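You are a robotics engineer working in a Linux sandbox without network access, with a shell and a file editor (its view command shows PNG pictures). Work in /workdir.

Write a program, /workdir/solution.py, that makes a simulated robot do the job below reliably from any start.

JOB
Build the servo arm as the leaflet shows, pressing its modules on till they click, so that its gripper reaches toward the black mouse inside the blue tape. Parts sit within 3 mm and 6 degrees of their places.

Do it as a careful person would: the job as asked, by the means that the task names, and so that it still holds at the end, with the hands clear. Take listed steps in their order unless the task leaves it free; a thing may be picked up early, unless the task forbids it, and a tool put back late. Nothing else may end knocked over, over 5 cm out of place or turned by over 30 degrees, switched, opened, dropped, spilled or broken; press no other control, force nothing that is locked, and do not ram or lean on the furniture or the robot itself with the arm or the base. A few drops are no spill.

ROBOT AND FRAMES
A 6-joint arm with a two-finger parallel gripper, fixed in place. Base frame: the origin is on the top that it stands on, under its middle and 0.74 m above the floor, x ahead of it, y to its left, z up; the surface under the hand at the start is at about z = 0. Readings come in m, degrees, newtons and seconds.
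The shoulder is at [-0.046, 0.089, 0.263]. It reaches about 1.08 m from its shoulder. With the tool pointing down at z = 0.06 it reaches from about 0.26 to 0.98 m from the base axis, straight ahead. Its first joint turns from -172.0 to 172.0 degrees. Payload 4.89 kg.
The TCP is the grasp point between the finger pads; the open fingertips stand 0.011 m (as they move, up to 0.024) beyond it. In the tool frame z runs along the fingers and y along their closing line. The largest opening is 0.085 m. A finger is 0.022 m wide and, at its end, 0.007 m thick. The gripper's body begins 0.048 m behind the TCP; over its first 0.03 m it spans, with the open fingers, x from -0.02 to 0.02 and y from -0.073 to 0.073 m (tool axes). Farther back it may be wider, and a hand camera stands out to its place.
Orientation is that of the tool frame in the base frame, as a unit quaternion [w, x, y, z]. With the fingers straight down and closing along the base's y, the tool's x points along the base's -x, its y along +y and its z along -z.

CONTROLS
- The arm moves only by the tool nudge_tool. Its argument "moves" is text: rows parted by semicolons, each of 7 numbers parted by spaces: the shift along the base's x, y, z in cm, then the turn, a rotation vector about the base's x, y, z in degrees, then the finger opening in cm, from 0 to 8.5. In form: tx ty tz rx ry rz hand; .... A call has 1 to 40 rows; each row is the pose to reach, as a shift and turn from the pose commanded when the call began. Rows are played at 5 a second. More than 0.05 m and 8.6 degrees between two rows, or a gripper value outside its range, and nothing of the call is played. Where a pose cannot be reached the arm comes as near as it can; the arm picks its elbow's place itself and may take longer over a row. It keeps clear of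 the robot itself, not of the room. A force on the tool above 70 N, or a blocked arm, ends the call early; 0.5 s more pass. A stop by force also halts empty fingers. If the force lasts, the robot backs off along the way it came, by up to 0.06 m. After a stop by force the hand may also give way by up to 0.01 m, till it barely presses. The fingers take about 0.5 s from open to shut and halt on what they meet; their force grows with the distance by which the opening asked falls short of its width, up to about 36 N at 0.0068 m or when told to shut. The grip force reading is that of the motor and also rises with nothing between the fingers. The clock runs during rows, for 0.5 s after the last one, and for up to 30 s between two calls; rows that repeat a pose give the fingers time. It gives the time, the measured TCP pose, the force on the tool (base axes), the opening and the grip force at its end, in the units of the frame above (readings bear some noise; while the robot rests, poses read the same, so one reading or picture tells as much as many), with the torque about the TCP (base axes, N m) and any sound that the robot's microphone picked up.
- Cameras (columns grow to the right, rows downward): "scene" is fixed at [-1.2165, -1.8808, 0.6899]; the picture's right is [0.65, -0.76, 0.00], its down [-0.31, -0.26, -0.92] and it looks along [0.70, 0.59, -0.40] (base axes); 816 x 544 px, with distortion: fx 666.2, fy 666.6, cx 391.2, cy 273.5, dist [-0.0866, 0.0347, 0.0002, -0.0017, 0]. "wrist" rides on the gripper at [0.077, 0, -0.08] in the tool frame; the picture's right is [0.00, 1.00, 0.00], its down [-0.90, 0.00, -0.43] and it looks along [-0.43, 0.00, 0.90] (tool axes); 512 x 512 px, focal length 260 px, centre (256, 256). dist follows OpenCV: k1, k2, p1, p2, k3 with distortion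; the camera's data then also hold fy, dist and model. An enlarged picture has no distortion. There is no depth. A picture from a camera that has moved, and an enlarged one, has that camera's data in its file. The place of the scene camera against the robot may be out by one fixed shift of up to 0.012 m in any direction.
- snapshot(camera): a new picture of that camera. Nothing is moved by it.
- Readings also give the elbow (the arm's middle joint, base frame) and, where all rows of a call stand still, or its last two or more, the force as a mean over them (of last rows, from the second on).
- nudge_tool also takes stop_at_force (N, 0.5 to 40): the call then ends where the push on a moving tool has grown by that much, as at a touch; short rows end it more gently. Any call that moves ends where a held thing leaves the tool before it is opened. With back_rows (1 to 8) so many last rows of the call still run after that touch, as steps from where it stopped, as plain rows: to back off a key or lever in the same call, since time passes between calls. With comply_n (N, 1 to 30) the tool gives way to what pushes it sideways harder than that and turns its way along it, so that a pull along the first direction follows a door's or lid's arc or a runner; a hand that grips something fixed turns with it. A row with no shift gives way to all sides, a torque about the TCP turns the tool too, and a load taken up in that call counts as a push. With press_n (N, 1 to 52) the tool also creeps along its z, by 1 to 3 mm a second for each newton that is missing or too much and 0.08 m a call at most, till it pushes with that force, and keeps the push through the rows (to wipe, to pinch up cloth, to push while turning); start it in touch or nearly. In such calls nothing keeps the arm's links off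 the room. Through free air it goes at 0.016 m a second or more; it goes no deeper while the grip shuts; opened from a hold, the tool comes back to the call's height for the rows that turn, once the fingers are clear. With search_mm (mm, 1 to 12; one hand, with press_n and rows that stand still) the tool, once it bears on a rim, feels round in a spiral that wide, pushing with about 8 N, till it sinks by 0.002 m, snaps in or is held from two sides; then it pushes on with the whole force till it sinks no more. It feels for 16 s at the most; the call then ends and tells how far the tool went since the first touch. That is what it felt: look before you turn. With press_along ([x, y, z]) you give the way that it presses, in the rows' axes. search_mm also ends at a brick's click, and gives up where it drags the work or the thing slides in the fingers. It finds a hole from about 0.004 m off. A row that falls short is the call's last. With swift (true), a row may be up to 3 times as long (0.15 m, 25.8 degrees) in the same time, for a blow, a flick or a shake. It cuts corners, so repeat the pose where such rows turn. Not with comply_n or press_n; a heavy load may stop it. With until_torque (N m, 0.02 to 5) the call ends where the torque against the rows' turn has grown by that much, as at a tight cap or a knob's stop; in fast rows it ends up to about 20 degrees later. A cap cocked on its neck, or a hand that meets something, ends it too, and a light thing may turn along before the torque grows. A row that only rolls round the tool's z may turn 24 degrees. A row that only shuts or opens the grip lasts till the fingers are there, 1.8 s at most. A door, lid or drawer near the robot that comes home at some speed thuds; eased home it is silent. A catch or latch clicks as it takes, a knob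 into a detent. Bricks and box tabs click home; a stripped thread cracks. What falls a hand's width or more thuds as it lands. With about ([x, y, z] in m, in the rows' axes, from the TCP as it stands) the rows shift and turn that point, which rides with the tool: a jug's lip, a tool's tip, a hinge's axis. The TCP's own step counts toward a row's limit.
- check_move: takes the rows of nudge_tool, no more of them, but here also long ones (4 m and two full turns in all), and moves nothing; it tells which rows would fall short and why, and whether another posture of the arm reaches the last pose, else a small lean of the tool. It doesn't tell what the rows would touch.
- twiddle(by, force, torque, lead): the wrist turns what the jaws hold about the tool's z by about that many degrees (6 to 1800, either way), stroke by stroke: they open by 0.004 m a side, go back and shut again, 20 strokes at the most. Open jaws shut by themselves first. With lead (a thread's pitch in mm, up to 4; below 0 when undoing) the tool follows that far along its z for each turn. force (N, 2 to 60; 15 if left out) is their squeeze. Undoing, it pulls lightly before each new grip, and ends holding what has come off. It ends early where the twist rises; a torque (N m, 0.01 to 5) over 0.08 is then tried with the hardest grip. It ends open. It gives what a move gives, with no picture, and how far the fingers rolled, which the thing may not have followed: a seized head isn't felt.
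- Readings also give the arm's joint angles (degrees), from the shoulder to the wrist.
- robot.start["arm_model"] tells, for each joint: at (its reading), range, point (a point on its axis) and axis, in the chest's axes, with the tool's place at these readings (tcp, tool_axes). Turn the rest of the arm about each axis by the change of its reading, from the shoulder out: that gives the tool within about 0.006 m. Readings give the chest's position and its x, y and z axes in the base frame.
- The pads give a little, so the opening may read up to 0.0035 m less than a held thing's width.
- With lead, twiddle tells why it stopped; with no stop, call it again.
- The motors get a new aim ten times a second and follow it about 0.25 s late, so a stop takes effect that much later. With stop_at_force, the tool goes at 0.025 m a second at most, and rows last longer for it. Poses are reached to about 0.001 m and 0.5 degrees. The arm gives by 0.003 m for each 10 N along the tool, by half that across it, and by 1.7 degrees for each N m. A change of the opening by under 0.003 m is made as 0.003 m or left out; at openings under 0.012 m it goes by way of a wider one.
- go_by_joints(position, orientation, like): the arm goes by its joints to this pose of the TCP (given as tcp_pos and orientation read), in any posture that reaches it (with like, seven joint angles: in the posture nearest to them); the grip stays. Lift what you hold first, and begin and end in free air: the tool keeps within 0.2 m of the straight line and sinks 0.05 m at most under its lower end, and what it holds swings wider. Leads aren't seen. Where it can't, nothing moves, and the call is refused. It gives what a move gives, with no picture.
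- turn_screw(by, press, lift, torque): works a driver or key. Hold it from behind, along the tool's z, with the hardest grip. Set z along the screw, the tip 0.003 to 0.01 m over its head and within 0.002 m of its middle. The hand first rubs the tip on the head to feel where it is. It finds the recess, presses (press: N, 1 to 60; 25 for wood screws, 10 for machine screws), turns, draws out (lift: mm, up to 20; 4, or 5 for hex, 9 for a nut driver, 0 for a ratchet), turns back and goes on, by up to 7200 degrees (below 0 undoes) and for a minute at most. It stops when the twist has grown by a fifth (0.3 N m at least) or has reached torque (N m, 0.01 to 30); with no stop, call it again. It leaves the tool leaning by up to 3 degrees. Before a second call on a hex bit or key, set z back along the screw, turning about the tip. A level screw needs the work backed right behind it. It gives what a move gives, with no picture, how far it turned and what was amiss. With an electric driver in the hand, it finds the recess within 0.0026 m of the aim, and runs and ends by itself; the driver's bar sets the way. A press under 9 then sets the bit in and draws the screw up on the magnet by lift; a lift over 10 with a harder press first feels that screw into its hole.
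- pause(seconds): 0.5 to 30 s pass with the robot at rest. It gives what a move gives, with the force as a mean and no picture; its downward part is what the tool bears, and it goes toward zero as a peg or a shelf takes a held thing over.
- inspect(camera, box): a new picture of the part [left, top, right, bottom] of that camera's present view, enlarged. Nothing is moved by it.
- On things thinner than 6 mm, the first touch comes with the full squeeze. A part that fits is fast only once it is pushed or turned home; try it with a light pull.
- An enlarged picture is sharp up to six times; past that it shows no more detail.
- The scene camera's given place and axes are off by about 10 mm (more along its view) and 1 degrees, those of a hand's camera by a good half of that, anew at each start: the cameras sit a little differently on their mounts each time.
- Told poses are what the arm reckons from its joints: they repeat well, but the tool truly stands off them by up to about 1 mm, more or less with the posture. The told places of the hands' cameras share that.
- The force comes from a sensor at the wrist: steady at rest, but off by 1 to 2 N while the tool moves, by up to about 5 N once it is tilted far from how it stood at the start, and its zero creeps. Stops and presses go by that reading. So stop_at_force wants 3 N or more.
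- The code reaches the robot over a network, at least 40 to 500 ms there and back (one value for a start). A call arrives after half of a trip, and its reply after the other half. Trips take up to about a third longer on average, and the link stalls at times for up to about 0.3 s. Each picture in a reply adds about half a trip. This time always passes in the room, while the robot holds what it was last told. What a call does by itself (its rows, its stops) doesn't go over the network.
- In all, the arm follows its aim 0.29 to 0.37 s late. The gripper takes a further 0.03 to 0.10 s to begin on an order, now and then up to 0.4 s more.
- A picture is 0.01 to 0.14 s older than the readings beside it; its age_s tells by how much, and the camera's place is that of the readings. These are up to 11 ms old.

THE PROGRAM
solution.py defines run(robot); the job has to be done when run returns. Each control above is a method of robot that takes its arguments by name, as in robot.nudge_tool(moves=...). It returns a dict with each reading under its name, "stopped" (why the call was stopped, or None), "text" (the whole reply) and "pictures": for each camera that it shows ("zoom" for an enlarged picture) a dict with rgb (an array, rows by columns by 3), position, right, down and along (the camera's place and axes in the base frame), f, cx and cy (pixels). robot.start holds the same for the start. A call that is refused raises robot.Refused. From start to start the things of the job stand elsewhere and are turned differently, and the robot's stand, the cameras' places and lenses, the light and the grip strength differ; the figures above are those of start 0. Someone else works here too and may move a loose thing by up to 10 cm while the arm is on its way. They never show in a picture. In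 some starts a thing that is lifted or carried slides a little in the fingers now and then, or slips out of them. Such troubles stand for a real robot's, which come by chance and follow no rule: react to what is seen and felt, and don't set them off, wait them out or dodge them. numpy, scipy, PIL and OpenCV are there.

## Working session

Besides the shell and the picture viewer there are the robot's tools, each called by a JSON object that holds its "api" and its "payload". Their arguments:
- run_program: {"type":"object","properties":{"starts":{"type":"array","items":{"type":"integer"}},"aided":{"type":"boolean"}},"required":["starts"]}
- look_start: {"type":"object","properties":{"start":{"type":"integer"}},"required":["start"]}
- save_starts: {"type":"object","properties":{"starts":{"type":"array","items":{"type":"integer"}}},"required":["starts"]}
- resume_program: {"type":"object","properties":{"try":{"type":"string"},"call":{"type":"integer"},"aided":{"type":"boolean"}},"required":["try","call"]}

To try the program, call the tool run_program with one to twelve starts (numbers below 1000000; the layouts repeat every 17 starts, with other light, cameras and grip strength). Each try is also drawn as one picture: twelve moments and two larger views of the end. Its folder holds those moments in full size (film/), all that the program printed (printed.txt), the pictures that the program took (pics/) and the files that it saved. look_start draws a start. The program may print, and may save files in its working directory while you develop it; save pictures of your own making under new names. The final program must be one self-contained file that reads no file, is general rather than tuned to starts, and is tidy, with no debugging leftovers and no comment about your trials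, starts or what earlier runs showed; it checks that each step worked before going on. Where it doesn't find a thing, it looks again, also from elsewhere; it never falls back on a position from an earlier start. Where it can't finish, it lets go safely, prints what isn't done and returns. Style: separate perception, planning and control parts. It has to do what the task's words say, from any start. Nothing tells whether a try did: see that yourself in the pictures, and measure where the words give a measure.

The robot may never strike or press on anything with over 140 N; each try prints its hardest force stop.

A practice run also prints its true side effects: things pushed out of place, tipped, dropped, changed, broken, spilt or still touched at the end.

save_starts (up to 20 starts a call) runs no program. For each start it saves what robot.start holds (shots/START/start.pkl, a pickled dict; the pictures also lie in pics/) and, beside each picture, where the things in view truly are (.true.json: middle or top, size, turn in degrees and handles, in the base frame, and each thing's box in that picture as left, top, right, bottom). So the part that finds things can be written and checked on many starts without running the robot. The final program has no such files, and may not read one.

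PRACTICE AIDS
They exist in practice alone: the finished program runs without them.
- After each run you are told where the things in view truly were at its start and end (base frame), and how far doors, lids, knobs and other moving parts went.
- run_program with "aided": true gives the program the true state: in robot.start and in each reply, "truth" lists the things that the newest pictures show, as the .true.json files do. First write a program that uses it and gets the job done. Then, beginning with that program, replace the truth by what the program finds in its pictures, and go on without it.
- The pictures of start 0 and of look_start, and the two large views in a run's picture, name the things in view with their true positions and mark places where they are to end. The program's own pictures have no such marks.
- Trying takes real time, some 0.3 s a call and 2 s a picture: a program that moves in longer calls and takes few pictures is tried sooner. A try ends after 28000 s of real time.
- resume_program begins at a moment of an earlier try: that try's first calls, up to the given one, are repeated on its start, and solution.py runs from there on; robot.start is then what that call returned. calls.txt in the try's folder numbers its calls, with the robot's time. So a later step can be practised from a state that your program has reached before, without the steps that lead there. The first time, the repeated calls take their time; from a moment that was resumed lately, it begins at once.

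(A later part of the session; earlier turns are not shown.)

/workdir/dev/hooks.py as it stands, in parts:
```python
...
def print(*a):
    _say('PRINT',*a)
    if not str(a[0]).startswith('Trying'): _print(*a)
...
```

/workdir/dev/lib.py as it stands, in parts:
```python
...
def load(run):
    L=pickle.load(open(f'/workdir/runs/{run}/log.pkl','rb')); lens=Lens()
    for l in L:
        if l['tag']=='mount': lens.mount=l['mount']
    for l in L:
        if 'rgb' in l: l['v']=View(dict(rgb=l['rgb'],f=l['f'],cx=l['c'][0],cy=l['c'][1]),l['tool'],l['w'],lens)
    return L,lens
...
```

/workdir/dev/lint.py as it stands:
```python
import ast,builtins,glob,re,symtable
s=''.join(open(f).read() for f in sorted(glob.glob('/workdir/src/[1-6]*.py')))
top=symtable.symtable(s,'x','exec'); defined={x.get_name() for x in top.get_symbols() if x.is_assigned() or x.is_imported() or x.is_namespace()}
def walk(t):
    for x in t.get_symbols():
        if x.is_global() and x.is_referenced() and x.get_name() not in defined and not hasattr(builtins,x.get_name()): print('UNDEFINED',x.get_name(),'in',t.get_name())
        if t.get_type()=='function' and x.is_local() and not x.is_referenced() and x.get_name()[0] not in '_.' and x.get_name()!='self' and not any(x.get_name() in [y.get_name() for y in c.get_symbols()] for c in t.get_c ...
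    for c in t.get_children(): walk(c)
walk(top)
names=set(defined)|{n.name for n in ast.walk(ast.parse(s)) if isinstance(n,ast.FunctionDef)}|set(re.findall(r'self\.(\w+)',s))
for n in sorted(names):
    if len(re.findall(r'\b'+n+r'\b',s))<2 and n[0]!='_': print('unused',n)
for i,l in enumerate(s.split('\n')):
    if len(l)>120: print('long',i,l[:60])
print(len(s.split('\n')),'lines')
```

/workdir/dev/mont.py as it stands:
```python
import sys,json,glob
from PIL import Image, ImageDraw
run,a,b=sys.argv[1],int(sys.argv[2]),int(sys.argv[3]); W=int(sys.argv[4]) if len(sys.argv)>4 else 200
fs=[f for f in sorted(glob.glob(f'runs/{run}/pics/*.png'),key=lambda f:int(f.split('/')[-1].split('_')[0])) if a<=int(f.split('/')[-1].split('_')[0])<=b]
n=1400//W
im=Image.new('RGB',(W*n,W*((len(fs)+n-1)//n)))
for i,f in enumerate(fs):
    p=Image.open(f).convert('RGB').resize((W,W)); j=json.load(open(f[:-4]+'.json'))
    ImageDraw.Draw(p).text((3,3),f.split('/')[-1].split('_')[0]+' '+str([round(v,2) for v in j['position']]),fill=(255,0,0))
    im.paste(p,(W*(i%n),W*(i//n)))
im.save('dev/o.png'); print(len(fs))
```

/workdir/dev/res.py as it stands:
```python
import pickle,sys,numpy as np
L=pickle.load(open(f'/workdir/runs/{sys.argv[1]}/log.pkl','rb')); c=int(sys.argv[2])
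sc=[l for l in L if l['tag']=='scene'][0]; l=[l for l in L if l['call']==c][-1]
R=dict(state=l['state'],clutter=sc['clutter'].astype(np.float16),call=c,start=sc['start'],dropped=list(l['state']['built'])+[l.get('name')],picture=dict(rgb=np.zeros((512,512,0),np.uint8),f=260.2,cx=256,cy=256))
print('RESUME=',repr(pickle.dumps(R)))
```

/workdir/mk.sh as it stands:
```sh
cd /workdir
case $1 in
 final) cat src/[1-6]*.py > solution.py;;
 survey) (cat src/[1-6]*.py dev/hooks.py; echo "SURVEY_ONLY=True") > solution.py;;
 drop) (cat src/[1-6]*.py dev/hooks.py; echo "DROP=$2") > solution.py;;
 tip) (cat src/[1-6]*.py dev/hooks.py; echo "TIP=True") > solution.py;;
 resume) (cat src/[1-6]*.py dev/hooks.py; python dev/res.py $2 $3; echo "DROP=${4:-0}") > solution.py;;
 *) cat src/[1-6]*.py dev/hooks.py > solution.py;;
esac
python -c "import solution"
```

```bash
cd /workdir; grep -n "def slide_in_hand" -A32 src/*.py; grep -n "def fit_hold" -A14 src/*.py; cat > dev/t43.py <<'E'
exec(open('/workdir/dev/lib.py').read())
L=pickle.load(open('/workdir/runs/064_start14/log.pkl','rb'))
ims=[cv2.resize(cv2.imdecode(l['jpg'],1),(450,450))[...,::-1] for l in L if l['tag'] in('grip','bring') and l['name']=='camera' and 805<l['call']<860]
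cv2.imwrite('/workdir/dev/o.png',np.hstack(ims))
print([(l['call'],l['tag'],l['state']['in_hand'] and l['state']['in_hand'][1]) for l in L if l['tag'] in('grip','bring') and l['name']=='camera'])
E
python dev/t43.py
```

```text
src/35_search.py:287:def slide_in_hand(shape, before, view, others):
src/35_search.py-288-    """How a held part has moved in the tool's frame since an earlier sighting; None if the view does not tell."""
src/35_search.py-289-    best = fit_hold(shape, before.place, view, others)
src/35_search.py-290-    if best.support < 0.85 * before.support:
src/35_search.py-291-        centre = pose(apply(before.place, shape.middle))
src/35_search.py-292-        starts = [centre @ small_pose((x, 0, z, 0, tilt, 0)) @ inverse(centre) @ before.place
src/35_search.py-293-                  for x, z, tilt in itertools.product((0, -6, 6), (0, 7), (0, -10, 10))]
src/35_search.py-294-        fits = [fit_hold(shape, start, view, others, wide=True) for start in starts]
src/35_search.py-295-        best = max([best] + fits, key=lambda fit: fit.support[0])
src/35_search.py-296-    if best.support < 0.6 * before.support:
src/35_search.py-297-        return None
src/35_search.py-298-    drawn = [view.pixels(apply(view.tool @ fit.place, shape.corners)) for fit in (before, best)]
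src/35_search.py-299-    moved = np.linalg.norm(drawn[1] - drawn[0], axis=1).mean() * np.linalg.norm(view.lens.mount[:3, 3]) / view.focal
src/35_search.py-300-    return best.place @ inverse(before.place) if moved > 0.45 else np.eye(4)
src/35_search.py:279:def fit_hold(shape, hold, view, others, wide=False):
src/35_search.py-280-    """Fits a held part: it can slide and turn only in the plane of the pads."""
src/35_search.py-281-    sigmas, reaches = ((8, 0.15, 8, 0.1, 12, 0.15), (7, 5, 3, 2, 1.5, 1, 0.8)) if wide else \
src/35_search.py-282-        ((0.4, 0.15, 3, 0.1, 4, 0.15), (2, 1.5, 1, 0.8))
src/35_search.py-283-    found = fit_pose(shape, view.tool @ hold, [view], sigmas, reaches, others, view.tool[:3, :3])
src/35_search.py-284-    return Sighting(inverse(view.tool) @ found.place, np.nan_to_num(found.support))
src/35_search.py-285-
src/35_search.py-286-
src/35_search.py-287-def slide_in_hand(shape, before, view, others):
src/35_search.py-288-    """How a held part has moved in the tool's frame since an earlier sighting; None if the view does not tell."""
src/35_search.py-289-    best = fit_hold(shape, before.place, view, others)
src/35_search.py-290-    if best.support < 0.85 * before.support:
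src/35_search.py-291-        centre = pose(apply(before.place, shape.middle))
src/35_search.py-292-        starts = [centre @ small_pose((x, 0, z, 0, tilt, 0)) @ inverse(centre) @ before.place
src/35_search.py-293-                  for x, z, tilt in itertools.product((0, -6, 6), (0, 7), (0, -10, 10))]
[(768, 'grip', array([0.9])), (814, 'grip', array([0.96])), (818, 'bring', array([0.99])), (853, 'grip', array([0.99])), (857, 'bring', array([0.95]))]
```

View /workdir/dev/o.png

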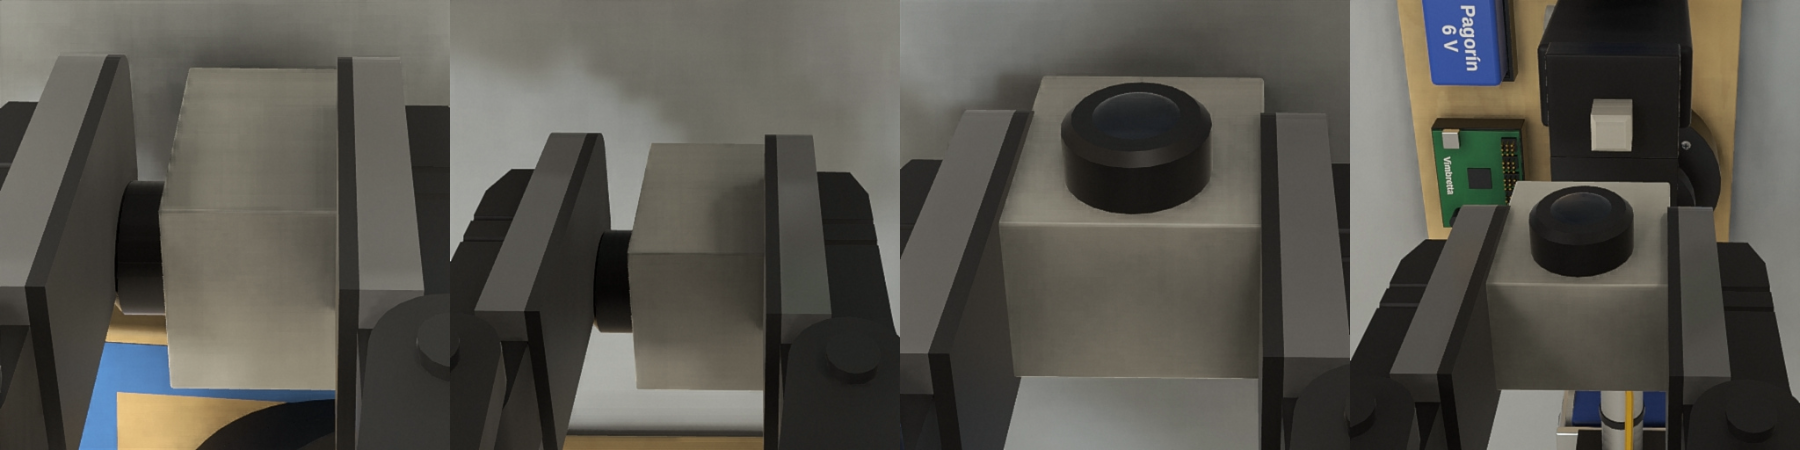

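```bash
cd /workdir; sh mk.sh final; python dev/lint.py | grep -v "unused local"; cp solution.py dev/final_065.py; rm -rf dev/src_065; cp -r src dev/src_065; grep -n -i -E "truth|pickle|open\(|start [0-9]|TODO|debug" solution.py
```

```text
unused run
2725 lines
```

{"api": "run_program", "payload": {"starts": [8009,8010,8011,8012,8013,8014,8015,8016,9000,9001,9002,9003]}}

```text
start 8009: the program ran to its end; ended at 1120 s after 616 calls; force stops 0; side effects: none; picture: runs/065_start8009/film.png
truly, at the start (base frame, m): arm battery middle [0.288, -0.382, 0.013], turned -113.0 degrees; black mouse middle [0.663, -0.21, 0.016], turned -55.0 degrees; servo controller middle [0.374, -0.022, 0.012], turned 142.0 degrees; red stop button middle [0.554, -0.119, 0.013], turned -94.0 degrees; turntable middle [0.7, -0.742, 0.012], turned 93.0 degrees; shoulder servo middle [0.8, -0.545, 0.024], turned 101.0 degrees; upper arm link middle [0.742, -0.59, 0.039], turned 149.0 degrees; blue elbow servo middle [0.696, -0.526, 0.024], turned 74.0 degrees; forearm tube middle [0.919, -0.573, 0.013], turned 32.0 degrees; counterweight middle [0.527, -0.546, 0.008], turned 154.0 degrees; wrist servo middle [0.459, -0.149, 0.033], turned -79.0 degrees; small gripper middle [0.348, -0.431, 0.06], turned 91.0 degrees; white camera middle [0.494, 0.003, 0.013], turned 40.0 degrees; green terminal block middle [0.32, 0.041, 0.011], turned -45.0 degrees; green terminal block middle [0.299, 0.097, 0.011], turned -45.0 degrees; board leaflet middle [0.342, 0.335, 0.133], turned -45.0 degrees
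truly, at the end (base frame, m): arm battery middle [0.545, -0.373, 0.029], turned -45.0 degrees; black mouse middle [0.547, -0.258, 0.03], turned -45.0 degrees; servo controller middle [0.604, -0.431, 0.029], turned -45.0 degrees; red stop button middle [0.489, -0.316, 0.03], turned -137.0 degrees; base servo middle [0.654, -0.363, 0.04], turned -45.0 degrees; turntable middle [0.661, -0.37, 0.066], turned 135.0 degrees; shoulder servo middle [0.666, -0.376, 0.091], turned -45.0 degrees; upper arm link middle [0.66, -0.37, 0.144], turned 135.0 degrees; blue elbow servo middle [0.666, -0.375, 0.197], turned -45.0 degrees; forearm tube middle [0.633, -0.342, 0.223], turned -45.0 degrees; counterweight middle [0.681, -0.391, 0.234], turned -45.0 degrees; wrist servo middle [0.564, -0.275, 0.215], turned -45.0 degrees; small gripper middle [0.547, -0.257, 0.162], turned 135.0 degrees; white camera middle [0.565, -0.274, 0.251], turned -45.0 degrees; arm base board middle [0.583, -0.342, 0.019], turned -45.0 degrees
Trying again: the part slipped out of the fingers.
Trying again: the part slipped out of the fingers.
The servo arm is built.

start 8010: the program ran to its end; ended at 30 s after 16 calls; force stops 0; side effects: none; picture: runs/065_start8010/film.png
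truly, at the start (base frame, m): arm battery middle [0.445, 0.2, 0.013], turned 4.0 degrees; black mouse middle [0.459, 0.431, 0.016], turned 178.0 degrees; servo controller middle [0.302, 0.113, 0.012], turned -155.0 degrees; red stop button middle [0.47, 0.054, 0.013], turned -8.0 degrees; base servo middle [0.921, 0.335, 0.024], turned 83.0 degrees; turntable middle [0.977, 0.183, 0.012], turned 120.0 degrees; shoulder servo middle [0.889, 0.096, 0.024], turned -17.0 degrees; upper arm link middle [0.816, 0.437, 0.039], turned 147.0 degrees; blue elbow servo middle [0.972, 0.465, 0.024], turned -63.0 degrees; forearm tube middle [0.661, 0.419, 0.013], turned -20.0 degrees; counterweight middle [0.853, 0.271, 0.008], turned -64.0 degrees; wrist servo middle [0.415, 0.282, 0.033], turned -165.0 degrees; white camera middle [0.53, 0.131, 0.013], turned -166.0 degrees
truly, at the end (base frame, m): arm battery middle [0.445, 0.2, 0.013], turned 4.0 degrees; servo controller middle [0.302, 0.113, 0.012], turned -155.0 degrees; red stop button middle [0.47, 0.054, 0.013], turned -8.0 degrees; base servo middle [0.921, 0.335, 0.024], turned 83.0 degrees; upper arm link middle [0.816, 0.437, 0.039], turned 147.0 degrees; blue elbow servo middle [0.972, 0.465, 0.024], turned -63.0 degrees; forearm tube middle [0.661, 0.419, 0.013], turned -20.0 degrees; white camera middle [0.53, 0.131, 0.013], turned -166.0 degrees
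Stopped: the base board was not found.
Not built in: battery, mouse, stop button, controller, base servo, turntable, shoulder servo, upper arm link, elbow servo, forearm, counterweight, wrist servo, gripper, camera

start 8011: the program ran to its end; ended at 1152 s after 521 calls; force stops 0; side effects: none; picture: runs/065_start8011/film.png
truly, at the start (base frame, m): arm battery middle [0.437, -0.127, 0.013], turned -79.0 degrees; black mouse middle [0.526, -0.043, 0.016], turned 47.0 degrees; red stop button middle [0.488, -0.362, 0.013], turned 14.0 degrees; base servo middle [0.802, -0.302, 0.024], turned -95.0 degrees; turntable middle [0.73, -0.477, 0.012], turned 19.0 degrees; shoulder servo middle [0.671, -0.536, 0.024], turned 86.0 degrees; upper arm link middle [0.827, -0.528, 0.039], turned -98.0 degrees; forearm tube middle [0.976, -0.519, 0.013], turned -152.0 degrees; counterweight middle [0.523, -0.44, 0.008], turned 157.0 degrees; wrist servo middle [0.649, -0.13, 0.033], turned -58.0 degrees; small gripper middle [0.531, 0.12, 0.06], turned 169.0 degrees; white camera middle [0.695, -0.195, 0.013], turned 101.0 degrees; arm leaflet middle [0.786, -0.033, 0.133], turned -45.0 degrees; wooden gripper stand middle [0.332, -0.099, 0.047], turned -45.0 degrees; arm base board middle [0.583, -0.272, 0.019], turned -45.0 degrees; grey fuse stand middle [0.262, 0.219, 0.005], turned -45.0 degrees
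truly, at the end (base frame, m): arm battery middle [0.546, -0.303, 0.029], turned -45.0 degrees; black mouse middle [0.548, -0.187, 0.03], turned -45.0 degrees; servo controller middle [0.605, -0.361, 0.029], turned -45.0 degrees; red stop button middle [0.489, -0.246, 0.03], turned -47.0 degrees; base servo middle [0.654, -0.294, 0.04], turned -45.0 degrees; turntable middle [0.661, -0.301, 0.066], turned -45.0 degrees; shoulder servo middle [0.666, -0.306, 0.091], turned -45.0 degrees; upper arm link middle [0.661, -0.3, 0.144], turned -45.0 degrees; blue elbow servo middle [0.666, -0.306, 0.197], turned -45.0 degrees; forearm tube middle [0.633, -0.273, 0.223], turned -45.0 degrees; counterweight middle [0.682, -0.321, 0.234], turned -45.0 degrees; wrist servo middle [0.564, -0.206, 0.215], turned -45.0 degrees; small gripper middle [0.548, -0.188, 0.162], turned 135.0 degrees; white camera middle [0.565, -0.205, 0.251], turned -45.0 degrees; arm base board middle [0.583, -0.272, 0.019], turned -45.0 degrees
The servo arm is built.

start 8012: the program ran to its end; ended at 1120 s after 511 calls; force stops 0; side effects: none; picture: runs/065_start8012/film.png
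truly, at the start (base frame, m): arm battery middle [0.351, 0.317, 0.013], turned 138.0 degrees; black mouse middle [0.56, 0.429, 0.016], turned -2.0 degrees; servo controller middle [0.456, 0.371, 0.012], turned -103.0 degrees; red stop button middle [0.367, 0.398, 0.013], turned -102.0 degrees; base servo middle [0.861, 0.395, 0.024], turned 48.0 degrees; turntable middle [0.685, 0.107, 0.012], turned 67.0 degrees; shoulder servo middle [0.842, 0.162, 0.024], turned 7.0 degrees; upper arm link middle [1.022, 0.118, 0.039], turned -159.0 degrees; blue elbow servo middle [0.939, 0.06, 0.024], turned -101.0 degrees; forearm tube middle [0.733, 0.435, 0.013], turned -14.0 degrees; wrist servo middle [0.6, 0.109, 0.033], turned -68.0 degrees; small gripper middle [0.262, 0.219, 0.06], turned -134.0 degrees; white camera middle [0.43, 0.269, 0.013], turned -66.0 degrees; board leaflet middle [0.005, 0.579, 0.133], turned 0.0 degrees; green terminal block middle [0.143, 0.38, 0.011], turned 0.0 degrees; yellow fuse middle [0.08, 0.39, 0.012], turned 0.0 degrees
truly, at the end (base frame, m): arm battery middle [0.65, 0.222, 0.029], turned 0.0 degrees; black mouse middle [0.57, 0.305, 0.03], turned 0.0 degrees; servo controller middle [0.733, 0.222, 0.029], turned 0.0 degrees; red stop button middle [0.57, 0.222, 0.03], turned -90.0 degrees; base servo middle [0.72, 0.305, 0.04], turned 0.0 degrees; turntable middle [0.73, 0.305, 0.066], turned -1.0 degrees; shoulder servo middle [0.738, 0.305, 0.091], turned 0.0 degrees; upper arm link middle [0.73, 0.305, 0.144], turned 180.0 degrees; blue elbow servo middle [0.737, 0.305, 0.197], turned 0.0 degrees; forearm tube middle [0.691, 0.305, 0.223], turned 0.0 degrees; counterweight middle [0.759, 0.305, 0.234], turned 0.0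 degrees; wrist servo middle [0.595, 0.305, 0.215], turned 0.0 degrees; small gripper middle [0.57, 0.306, 0.162], turned 180.0 degrees; white camera middle [0.594, 0.306, 0.251], turned 0.0 degrees; arm base board middle [0.655, 0.27, 0.019], turned 0.0 degrees
The servo arm is built.

start 8013: the program ran to its end; ended at 1101 s after 525 calls; force stops 0; side effects: none; picture: runs/065_start8013/film.png
truly, at the start (base frame, m): arm battery middle [0.381, -0.338, 0.013], turned -105.0 degrees; black mouse middle [0.543, -0.425, 0.016], turned -167.0 degrees; servo controller middle [0.312, -0.11, 0.012], turned 140.0 degrees; red stop button middle [0.647, -0.057, 0.013], turned -117.0 degrees; base servo middle [0.866, -0.428, 0.024], turned -135.0 degrees; turntable middle [0.867, -0.536, 0.012], turned -59.0 degrees; shoulder servo middle [0.862, -0.641, 0.024], turned -26.0 degrees; upper arm link middle [0.647, -0.579, 0.039], turned -76.0 degrees; blue elbow servo middle [0.978, -0.333, 0.024], turned -172.0 degrees; forearm tube middle [0.734, -0.147, 0.013], turned -53.0 degrees; counterweight middle [0.664, -0.468, 0.008], turned -176.0 degrees; wrist servo middle [0.541, 0.038, 0.033], turned -76.0 degrees; small gripper middle [0.556, -0.095, 0.06], turned -41.0 degrees; white camera middle [0.473, -0.161, 0.013], turned -171.0 degrees; green terminal block middle [0.39, 0.112, 0.011], turned -45.0 degrees; green terminal block middle [0.37, 0.168, 0.011], turned -45.0 degrees
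truly, at the end (base frame, m): arm battery middle [0.617, -0.303, 0.029], turned -45.0 degrees; black mouse middle [0.62, -0.188, 0.03], turned -45.0 degrees; servo controller middle [0.675, -0.361, 0.029], turned -45.0 degrees; red stop button middle [0.56, -0.246, 0.03], turned -135.0 degrees; base servo middle [0.725, -0.293, 0.04], turned -45.0 degrees; turntable middle [0.732, -0.301, 0.066], turned -45.0 degrees; shoulder servo middle [0.737, -0.306, 0.091], turned -45.0 degrees; upper arm link middle [0.732, -0.3, 0.144], turned -45.0 degrees; blue elbow servo middle [0.737, -0.306, 0.197], turned -45.0 degrees; forearm tube middle [0.704, -0.272, 0.223], turned -45.0 degrees; counterweight middle [0.753, -0.321, 0.234], turned -45.0 degrees; wrist servo middle [0.636, -0.205, 0.215], turned -46.0 degrees; small gripper middle [0.619, -0.187, 0.162], turned -45.0 degrees; white camera middle [0.636, -0.204, 0.251], turned -45.0 degrees; arm base board middle [0.654, -0.272, 0.019], turned -45.0 degrees
Trying again: the part slipped out of the fingers.
The servo arm is built.

start 8014: the program ran to its end; ended at 1191 s after 624 calls; force stops 0; side effects: none; picture: runs/065_start8014/film.png
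truly, at the start (base frame, m): arm battery middle [0.489, -0.156, 0.013], turned 115.0 degrees; black mouse middle [0.626, -0.173, 0.016], turned -21.0 degrees; servo controller middle [0.434, -0.094, 0.012], turned -150.0 degrees; red stop button middle [0.537, -0.057, 0.013], turned 13.0 degrees; base servo middle [0.795, -0.557, 0.024], turned 155.0 degrees; turntable middle [0.581, -0.584, 0.012], turned 2.0 degrees; shoulder servo middle [0.959, -0.428, 0.024], turned 71.0 degrees; upper arm link middle [0.875, -0.421, 0.039], turned -140.0 degrees; blue elbow servo middle [0.911, -0.601, 0.024], turned 67.0 degrees; forearm tube middle [0.777, -0.34, 0.013], turned -31.0 degrees; counterweight middle [0.729, -0.746, 0.008], turned -131.0 degrees; wrist servo middle [0.388, -0.014, 0.033], turned -112.0 degrees; small gripper middle [0.294, -0.301, 0.06], turned -112.0 degrees; white camera middle [0.525, -0.499, 0.013], turned -16.0 degrees; arm base board middle [0.583, -0.343, 0.019], turned -45.0 degrees; wooden gripper stand middle [0.332, -0.17, 0.047], turned -45.0 degrees
truly, at the end (base frame, m): arm battery middle [0.546, -0.374, 0.029], turned -45.0 degrees; black mouse middle [0.549, -0.259, 0.03], turned -45.0 degrees; servo controller middle [0.605, -0.432, 0.029], turned -45.0 degrees; red stop button middle [0.49, -0.317, 0.03], turned -45.0 degrees; base servo middle [0.654, -0.364, 0.04], turned -45.0 degrees; turntable middle [0.661, -0.372, 0.066], turned -45.0 degrees; shoulder servo middle [0.667, -0.377, 0.091], turned -45.0 degrees; upper arm link middle [0.661, -0.371, 0.144], turned 135.0 degrees; blue elbow servo middle [0.666, -0.376, 0.197], turned -45.0 degrees; forearm tube middle [0.633, -0.344, 0.223], turned -45.0 degrees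; counterweight middle [0.682, -0.392, 0.234], turned -45.0 degrees; wrist servo middle [0.565, -0.277, 0.215], turned -45.0 degrees; small gripper middle [0.548, -0.258, 0.162], turned -45.0 degrees; white camera middle [0.565, -0.276, 0.251], turned -45.0 degrees; arm base board middle [0.584, -0.343, 0.019], turned -45.0 degrees
Trying again: the part slipped out of the fingers.
Trying again: the part slipped out of the fingers.
The servo arm is built.

start 8015: the program ran to its end; ended at 1028 s after 489 calls; force stops 0; side effects: none; picture: runs/065_start8015/film.png
truly, at the start (base frame, m): arm battery middle [0.225, 0.259, 0.013], turned -160.0 degrees; black mouse middle [0.305, 0.387, 0.016], turned 79.0 degrees; servo controller middle [0.427, 0.057, 0.012], turned 163.0 degrees; red stop button middle [0.49, 0.399, 0.013], turned -53.0 degrees; base servo middle [0.856, 0.021, 0.024], turned 149.0 degrees; turntable middle [0.849, 0.341, 0.012], turned -121.0 degrees; shoulder servo middle [0.795, 0.182, 0.024], turned 127.0 degrees; upper arm link middle [0.597, 0.081, 0.039], turned 61.0 degrees; blue elbow servo middle [1.016, 0.311, 0.024], turned 7.0 degrees; forearm tube middle [0.671, 0.431, 0.013], turned 0.0 degrees; counterweight middle [0.823, 0.091, 0.008], turned -120.0 degrees; wrist servo middle [0.295, 0.11, 0.033], turned 67.0 degrees; small gripper middle [0.418, 0.178, 0.06], turned 87.0 degrees; white camera middle [0.613, 0.141, 0.013], turned -105.0 degrees; wooden gripper stand middle [0.305, 0.215, 0.047], turned 0.0 degrees; arm base board middle [0.605, 0.27, 0.019], turned 0.0 degrees
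truly, at the end (base frame, m): arm battery middle [0.601, 0.222, 0.029], turned -1.0 degrees; black mouse middle [0.52, 0.304, 0.03], turned 0.0 degrees; servo controller middle [0.683, 0.221, 0.029], turned 0.0 degrees; red stop button middle [0.52, 0.222, 0.03], turned 2.0 degrees; base servo middle [0.67, 0.304, 0.04], turned 0.0 degrees; turntable middle [0.68, 0.304, 0.066], turned 179.0 degrees; shoulder servo middle [0.688, 0.304, 0.091], turned 0.0 degrees; upper arm link middle [0.68, 0.304, 0.144], turned 0.0 degrees; blue elbow servo middle [0.687, 0.304, 0.197], turned 0.0 degrees; forearm tube middle [0.641, 0.304, 0.223], turned 0.0 degrees; counterweight middle [0.71, 0.304, 0.234], turned 0.0 degrees; wrist servo middle [0.545, 0.304, 0.215], turned 0.0 degrees; small gripper middle [0.52, 0.305, 0.162], turned -180.0 degrees; white camera middle [0.545, 0.304, 0.251], turned 0.0 degrees; arm base board middle [0.605, 0.269, 0.019], turned 0.0 degrees; arm leaflet middle [0.592, 0.578, 0.133], turned -3.0 degrees
The servo arm is built.

start 8016: the program ran to its end; ended at 1371 s after 719 calls; force stops 0; side effects: none; picture: runs/065_start8016/film.png
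truly, at the start (base frame, m): arm battery middle [0.49, -0.046, 0.013], turned -57.0 degrees; black mouse middle [0.601, -0.16, 0.016], turned -48.0 degrees; servo controller middle [0.407, -0.131, 0.012], turned -117.0 degrees; base servo middle [0.619, -0.605, 0.024], turned -173.0 degrees; turntable middle [0.703, -0.572, 0.012], turned 95.0 degrees; shoulder servo middle [0.761, -0.666, 0.024], turned -67.0 degrees; upper arm link middle [0.854, -0.571, 0.039], turned 158.0 degrees; blue elbow servo middle [0.845, -0.418, 0.024], turned 53.0 degrees; forearm tube middle [0.776, -0.293, 0.013], turned -50.0 degrees; counterweight middle [0.685, -0.212, 0.008], turned -25.0 degrees; small gripper middle [0.215, -0.215, 0.06], turned 156.0 degrees; white camera middle [0.488, -0.135, 0.013], turned 141.0 degrees; wooden gripper stand middle [0.332, -0.17, 0.047], turned -45.0 degrees; arm base board middle [0.583, -0.343, 0.019], turned -45.0 degrees
truly, at the end (base frame, m): arm battery middle [0.546, -0.373, 0.029], turned -45.0 degrees; black mouse middle [0.548, -0.258, 0.03], turned -45.0 degrees; servo controller middle [0.605, -0.432, 0.029], turned -45.0 degrees; red stop button middle [0.489, -0.317, 0.03], turned -133.0 degrees; base servo middle [0.654, -0.364, 0.04], turned -45.0 degrees; turntable middle [0.661, -0.371, 0.066], turned 135.0 degrees; shoulder servo middle [0.667, -0.377, 0.091], turned -45.0 degrees; upper arm link middle [0.661, -0.371, 0.144], turned 135.0 degrees; blue elbow servo middle [0.667, -0.377, 0.197], turned -45.0 degrees; forearm tube middle [0.634, -0.344, 0.224], turned -45.0 degrees; counterweight middle [0.683, -0.393, 0.234], turned -45.0 degrees; wrist servo middle [0.424, 0.023, 0.026], turned 150.0 degrees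; small gripper middle [0.302, -0.313, 0.06], turned 150.0 degrees; white camera middle [0.486, -0.132, 0.013], turned 120.0 degrees; arm base board middle [0.584, -0.343, 0.019], turned -45.0 degrees
fingers.
Trying again: the part slipped out of the fingers.
Trying again: the part slipped out of the fingers.
Trying again: the part slipped out of the fingers.
Trying again: the arm stopped on its way: stopped in row 2: the arm was blocked (hand on something outside); the commanded pose is now the measured one.
Trying again: the arm stopped on its way: stopped in row 3: the arm was blocked (hand on something outside); the commanded pose is now the measured one.
Trying again: the arm stopped on its way: stopped in row 3: the arm was blocked (hand on something outside); the commanded pose is now the measured one.
Trying again: the arm stopped on its way: stopped in row 3: the arm was blocked (hand on something outside); the commanded pose is now the measured one.
Trying again: the arm stopped on its way: stopped in row 3: the arm was blocked (hand on something outside); the commanded pose is now the measured one.
Trying again: the arm stopped on its way: stopped in row 3: the arm was blocked (hand on something outside); the commanded pose is now the measured one.
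Trying again: the arm stopped on its way: stopped in row 3: the arm was blocked (hand on something outside); the commanded pose is now the measured one.
Trying again: the arm stopped on its way: stopped in row 3: the arm was blocked (hand on something outside); the commanded pose is now the measured one.
Trying again: the arm stopped on its way: stopped in row 3: the arm was blocked (hand on something outside); the commanded pose is now the measured one.
Trying again: the arm stopped on its way: stopped in row 3: the arm was blocked (hand on something outside); the commanded pose is now the measured one.
Trying again: the arm stopped on its way: stopped in row 3: the arm was blocked (hand on something outside); the commanded pose is now the measured one.
Trying again: the arm stopped on its way: stopped in row 3: the arm was blocked (hand on something outside); the commanded pose is now the measured one.
Trying again: the arm stopped on its way: stopped in row 3: the arm was blocked (hand on something outside); the commanded pose is now the measured one.
Trying again: the arm stopped on its way: stopped in row 3: the arm was blocked (hand on something outside); the commanded pose is now the measured one.
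Trying again: the arm stopped on its way: stopped in row 3: the arm was blocked (hand on something outside); the commanded pose is now the measured one.
Not built in: wrist servo, gripper, camera

start 9000: the program ran to its end; ended at 1014 s after 518 calls; force stops 0; side effects: none; picture: runs/065_start9000/film.png
truly, at the start (base frame, m): arm battery middle [0.489, -0.156, 0.013], turned 115.0 degrees; black mouse middle [0.626, -0.173, 0.016], turned -21.0 degrees; servo controller middle [0.434, -0.094, 0.012], turned -150.0 degrees; red stop button middle [0.537, -0.057, 0.013], turned 13.0 degrees; base servo middle [0.795, -0.557, 0.024], turned 155.0 degrees; turntable middle [0.581, -0.584, 0.012], turned 2.0 degrees; shoulder servo middle [0.959, -0.428, 0.024], turned 71.0 degrees; upper arm link middle [0.875, -0.421, 0.039], turned -140.0 degrees; blue elbow servo middle [0.911, -0.601, 0.024], turned 67.0 degrees; forearm tube middle [0.777, -0.34, 0.013], turned -31.0 degrees; counterweight middle [0.729, -0.746, 0.008], turned -131.0 degrees; wrist servo middle [0.388, -0.014, 0.033], turned -112.0 degrees; small gripper middle [0.294, -0.301, 0.06], turned -112.0 degrees; white camera middle [0.525, -0.499, 0.013], turned -16.0 degrees; arm leaflet middle [0.8, -0.115, 0.133], turned -46.0 degrees; wooden gripper stand middle [0.332, -0.17, 0.047], turned -45.0 degrees
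truly, at the end (base frame, m): arm battery middle [0.547, -0.374, 0.029], turned -45.0 degrees; black mouse middle [0.548, -0.259, 0.03], turned -45.0 degrees; servo controller middle [0.605, -0.433, 0.029], turned -45.0 degrees; red stop button middle [0.49, -0.317, 0.03], turned -45.0 degrees; base servo middle [0.655, -0.365, 0.04], turned -45.0 degrees; turntable middle [0.662, -0.372, 0.066], turned -45.0 degrees; shoulder servo middle [0.667, -0.377, 0.091], turned -45.0 degrees; upper arm link middle [0.662, -0.372, 0.144], turned 135.0 degrees; blue elbow servo middle [0.667, -0.377, 0.197], turned -45.0 degrees; forearm tube middle [0.634, -0.344, 0.223], turned -45.0 degrees; counterweight middle [0.682, -0.392, 0.234], turned -45.0 degrees; wrist servo middle [0.565, -0.276, 0.215], turned -45.0 degrees; small gripper middle [0.549, -0.258, 0.162], turned -45.0 degrees; white camera middle [0.566, -0.276, 0.251], turned -45.0 degrees; arm base board middle [0.584, -0.344, 0.019], turned -45.0 degrees
The servo arm is built.

start 9001: the program ran to its end; ended at 1008 s after 492 calls; force stops 0; side effects: none; picture: runs/065_start9001/film.png
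truly, at the start (base frame, m): black mouse middle [0.305, 0.387, 0.016], turned 79.0 degrees; servo controller middle [0.427, 0.057, 0.012], turned 163.0 degrees; red stop button middle [0.49, 0.399, 0.013], turned -53.0 degrees; base servo middle [0.856, 0.021, 0.024], turned 149.0 degrees; turntable middle [0.849, 0.341, 0.012], turned -121.0 degrees; shoulder servo middle [0.795, 0.182, 0.024], turned 127.0 degrees; upper arm link middle [0.597, 0.081, 0.039], turned 61.0 degrees; blue elbow servo middle [1.016, 0.311, 0.024], turned 7.0 degrees; forearm tube middle [0.671, 0.431, 0.013], turned 0.0 degrees; wrist servo middle [0.295, 0.11, 0.033], turned 67.0 degrees; small gripper middle [0.418, 0.178, 0.06], turned 87.0 degrees; white camera middle [0.613, 0.141, 0.013], turned -105.0 degrees; arm base board middle [0.605, 0.27, 0.019], turned 0.0 degrees; arm leaflet middle [0.592, 0.578, 0.133], turned -3.0 degrees; wooden gripper stand middle [0.305, 0.215, 0.047], turned 0.0 degrees
truly, at the end (base frame, m): arm battery middle [0.601, 0.222, 0.029], turned -1.0 degrees; black mouse middle [0.52, 0.305, 0.03], turned 0.0 degrees; servo controller middle [0.683, 0.222, 0.029], turned 0.0 degrees; red stop button middle [0.52, 0.222, 0.03], turned 2.0 degrees; base servo middle [0.67, 0.305, 0.04], turned 0.0 degrees; turntable middle [0.68, 0.305, 0.066], turned 180.0 degrees; shoulder servo middle [0.688, 0.305, 0.091], turned 0.0 degrees; upper arm link middle [0.68, 0.305, 0.144], turned 0.0 degrees; blue elbow servo middle [0.687, 0.305, 0.197], turned 0.0 degrees; forearm tube middle [0.641, 0.305, 0.223], turned 0.0 degrees; counterweight middle [0.71, 0.305, 0.234], turned 0.0 degrees; wrist servo middle [0.545, 0.304, 0.215], turned 0.0 degrees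; small gripper middle [0.52, 0.305, 0.162], turned 180.0 degrees; white camera middle [0.545, 0.305, 0.251], turned -1.0 degrees; arm base board middle [0.605, 0.27, 0.019], turned 0.0 degrees
The servo arm is built.

start 9002: the program ran to its end; ended at 1233 s after 633 calls; force stops 0; side effects: none; picture: runs/065_start9002/film.png
truly, at the start (base frame, m): arm battery middle [0.49, -0.046, 0.013], turned -57.0 degrees; black mouse middle [0.601, -0.16, 0.016], turned -48.0 degrees; servo controller middle [0.407, -0.131, 0.012], turned -117.0 degrees; red stop button middle [0.481, 0.034, 0.013], turned -75.0 degrees; base servo middle [0.619, -0.605, 0.024], turned -173.0 degrees; turntable middle [0.703, -0.572, 0.012], turned 95.0 degrees; shoulder servo middle [0.761, -0.666, 0.024], turned -67.0 degrees; upper arm link middle [0.854, -0.571, 0.039], turned 158.0 degrees; blue elbow servo middle [0.845, -0.418, 0.024], turned 53.0 degrees; forearm tube middle [0.776, -0.293, 0.013], turned -50.0 degrees; counterweight middle [0.685, -0.212, 0.008], turned -25.0 degrees; wrist servo middle [0.381, 0.011, 0.033], turned 143.0 degrees; small gripper middle [0.215, -0.215, 0.06], turned 156.0 degrees; white camera middle [0.488, -0.135, 0.013], turned 141.0 degrees; arm leaflet middle [0.802, -0.125, 0.133], turned -45.0 degrees; green terminal block middle [0.32, 0.041, 0.011], turned -45.0 degrees
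truly, at the end (base frame, m): arm battery middle [0.545, -0.373, 0.029], turned -45.0 degrees; black mouse middle [0.547, -0.258, 0.03], turned -45.0 degrees; servo controller middle [0.604, -0.432, 0.029], turned -45.0 degrees; red stop button middle [0.489, -0.317, 0.03], turned -134.0 degrees; base servo middle [0.654, -0.364, 0.04], turned -45.0 degrees; turntable middle [0.661, -0.371, 0.066], turned 135.0 degrees; shoulder servo middle [0.666, -0.377, 0.091], turned -45.0 degrees; upper arm link middle [0.661, -0.371, 0.144], turned 135.0 degrees; blue elbow servo middle [0.666, -0.376, 0.197], turned -45.0 degrees; forearm tube middle [0.633, -0.343, 0.223], turned -45.0 degrees; counterweight middle [0.682, -0.392, 0.234], turned -45.0 degrees; wrist servo middle [0.564, -0.276, 0.215], turned -45.0 degrees; small gripper middle [0.548, -0.258, 0.162], turned 135.0 degrees; white camera middle [0.565, -0.275, 0.251], turned -45.0 degrees; arm base board middle [0.583, -0.343, 0.019], turned -45.0 degrees
Trying again: the part slipped out of the fingers.
Trying again: the part slipped out of the fingers.
The servo arm is built.

start 9003: the program ran to its end; ended at 894 s after 494 calls; force stops 0; side effects: none; picture: runs/065_start9003/film.png
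truly, at the start (base frame, m): arm battery middle [0.293, 0.442, 0.013], turned 94.0 degrees; black mouse middle [0.363, 0.345, 0.016], turned -89.0 degrees; servo controller middle [0.183, 0.346, 0.012], turned 103.0 degrees; red stop button middle [0.453, -0.016, 0.013], turned -76.0 degrees; base servo middle [0.528, 0.09, 0.024], turned -122.0 degrees; turntable middle [0.632, 0.032, 0.012], turned -180.0 degrees; shoulder servo middle [0.664, -0.042, 0.024], turned -32.0 degrees; upper arm link middle [0.895, 0.273, 0.039], turned -144.0 degrees; blue elbow servo middle [0.83, 0.18, 0.024], turned 173.0 degrees; forearm tube middle [0.664, 0.379, 0.013], turned 1.0 degrees; counterweight middle [0.851, 0.338, 0.008], turned -25.0 degrees; wrist servo middle [0.18, 0.213, 0.033], turned -74.0 degrees; small gripper middle [0.361, -0.047, 0.06], turned -2.0 degrees; white camera middle [0.287, 0.364, 0.013], turned 10.0 degrees; arm leaflet middle [0.563, 0.532, 0.133], turned 2.0 degrees; arm base board middle [0.555, 0.22, 0.019], turned 0.0 degrees
truly, at the end (base frame, m): arm battery middle [0.55, 0.172, 0.029], turned 0.0 degrees; black mouse middle [0.47, 0.255, 0.03], turned 0.0 degrees; servo controller middle [0.633, 0.172, 0.029], turned 0.0 degrees; red stop button middle [0.47, 0.172, 0.03], turned -88.0 degrees; base servo middle [0.62, 0.255, 0.04], turned 0.0 degrees; turntable middle [0.63, 0.255, 0.066], turned 180.0 degrees; shoulder servo middle [0.638, 0.255, 0.091], turned 0.0 degrees; upper arm link middle [0.63, 0.255, 0.144], turned 180.0 degrees; blue elbow servo middle [0.637, 0.255, 0.197], turned 0.0 degrees; forearm tube middle [0.591, 0.255, 0.223], turned 0.0 degrees; counterweight middle [0.66, 0.255, 0.234], turned 0.0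 degrees; wrist servo middle [0.495, 0.254, 0.215], turned 0.0 degrees; small gripper middle [0.47, 0.255, 0.162], turned 0.0 degrees; white camera middle [0.494, 0.255, 0.251], turned 0.0 degrees; arm base board middle [0.555, 0.22, 0.019], turned 0.0 degrees
The servo arm is built.
```

```bash
cd /workdir; cat runs/065_start8010/calls.txt; ls runs/065_start8010/pics; python dev/mont.py 065_start8010 0 100 460; grep -n "def find_board(view" -B3 -A45 src/35_search.py src/37_survey.py src/30_edges.py
```

```text
1 1.8 s nudge_tool
2 1.9 s check_move
3 4.4 s nudge_tool
4 4.5 s snapshot
5 5.7 s check_move
6 8.7 s nudge_tool
7 8.8 s snapshot
8 10.0 s check_move
9 14.4 s nudge_tool
10 14.4 s snapshot
11 15.9 s check_move
12 21.4 s nudge_tool
13 21.5 s snapshot
14 22.6 s check_move
15 29.6 s nudge_tool
16 29.7 s snapshot
000_scene.json
000_scene.png
000_wrist.json
000_wrist.png
004_wrist.json
004_wrist.png
008_wrist.json
008_wrist.png
012_wrist.json
012_wrist.png
016_wrist.json
016_wrist.png
020_wrist.json
020_wrist.png
7
src/35_search.py-239-    return merit, fitted
src/35_search.py-240-
src/35_search.py-241-
src/35_search.py:242:def find_board(view, spot):
src/35_search.py-243-    """The board's rough pose from one wide view, or None."""
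src/35_search.py-244-    likeness, place = max(match([view], BOARD, all_yaws(rests(BOARD)[0], step=7.5), spot, 480, cell=5.0), key=score)
src/35_search.py-245-    return fit_board(place, view).place if likeness > 0.6 else None
src/35_search.py-246-
src/35_search.py-247-
src/35_search.py-248-def fit_board(place, view):
src/35_search.py-249-    return fit_pose(BOARD, place, [view], (20, 20, 20, 0.1, 0.1, 5), (18, 14, 10, 7, 5, 3, 2))
src/35_search.py-250-
src/35_search.py-251-
src/35_search.py-252-def fit_mate(assembly, board, point, views, others, farthest):
src/35_search.py-253-    """Fits the board's pose to the pieces on it that lie near a point, given in its frame.
src/35_search.py-254-
src/35_search.py-255-    Their edges are sought up to some distance from where they are expected; a near fit is preferred.
src/35_search.py-256-    """
src/35_search.py-257-    near = [solid for solid in assembly.solids if solid.gap(np.array([point]))[0] < 55]
src/35_search.py-258-    far = [solid for solid in assembly.solids if solid not in near]
src/35_search.py-259-    others = others + [(Shape(*far), board)] if far else others
src/35_search.py-260-    trials = ((1, (2,)), (3, (4, 3, 2)), (3, (6, 4, 3, 2)))
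src/35_search.py-261-    fits = [fit_pose(Shape(*near), board, views, (free, free, 0.15, 0.02, 0.02, 0.1), (*reaches, 1.5, 1, 0.8), others)
src/35_search.py-262-            for free, reaches in trials if reaches[0] <= farthest]
src/35_search.py-263-    return max(fits, key=lambda fit: np.nan_to_num(fit.support).mean() - 0.01 * difference(fit.place, board)[0])
src/35_search.py-264-
src/35_search.py-265-
src/35_search.py-266-def fit_spin(shape, place, view, others):
src/35_search.py-267-    """By how much a shape is turned about its own z axis from a pose; zero if the view does not tell."""
src/35_search.py-268-    found = fit_pose(shape, place, [view], (1, 1, 0.3, 0.02, 0.02, 6), (2.5, 2, 1.5, 1, 0.8), others, place[:3, :3])
src/35_search.py-269-    return yaw_of(inverse(place) @ found.place) if found.support[0] > 0.6 else 0.0
src/35_search.py-270-
src/35_search.py-271-
src/35_search.py-272-def refit_board(assembly, board, views):
src/35_search.py-273-    """Finds the board with all that is built on it near its last pose."""
src/35_search.py-274-    attitudes = [pose(yaw=yaw_of(board) + yaw) for yaw in np.arange(-30, 31, 3)]
src/35_search.py-275-    rough = max(match(views, assembly, attitudes, board[:3, 3], 140, cell=4.0), key=score)[1]
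src/35_search.py-276-    return fit_pose(assembly, rough, views, (20, 20, 0.1, 0.01, 0.01, 5), (8, 5, 3, 2, 1.5, 1, 0.8))
src/35_search.py-277-
src/35_search.py-278-
src/35_search.py-279-def fit_hold(shape, hold, view, others, wide=False):
src/35_search.py-280-    """Fits a held part: it can slide and turn only in the plane of the pads."""
src/35_search.py-281-    sigmas, reaches = ((8, 0.15, 8, 0.1, 12, 0.15), (7, 5, 3, 2, 1.5, 1, 0.8)) if wide else \
src/35_search.py-282-        ((0.4, 0.15, 3, 0.1, 4, 0.15), (2, 1.5, 1, 0.8))
src/35_search.py-283-    found = fit_pose(shape, view.tool @ hold, [view], sigmas, reaches, others, view.tool[:3, :3])
src/35_search.py-284-    return Sighting(inverse(view.tool) @ found.place, np.nan_to_num(found.support))
src/35_search.py-285-
src/35_search.py-286-
src/35_search.py-287-def slide_in_hand(shape, before, view, others):
```

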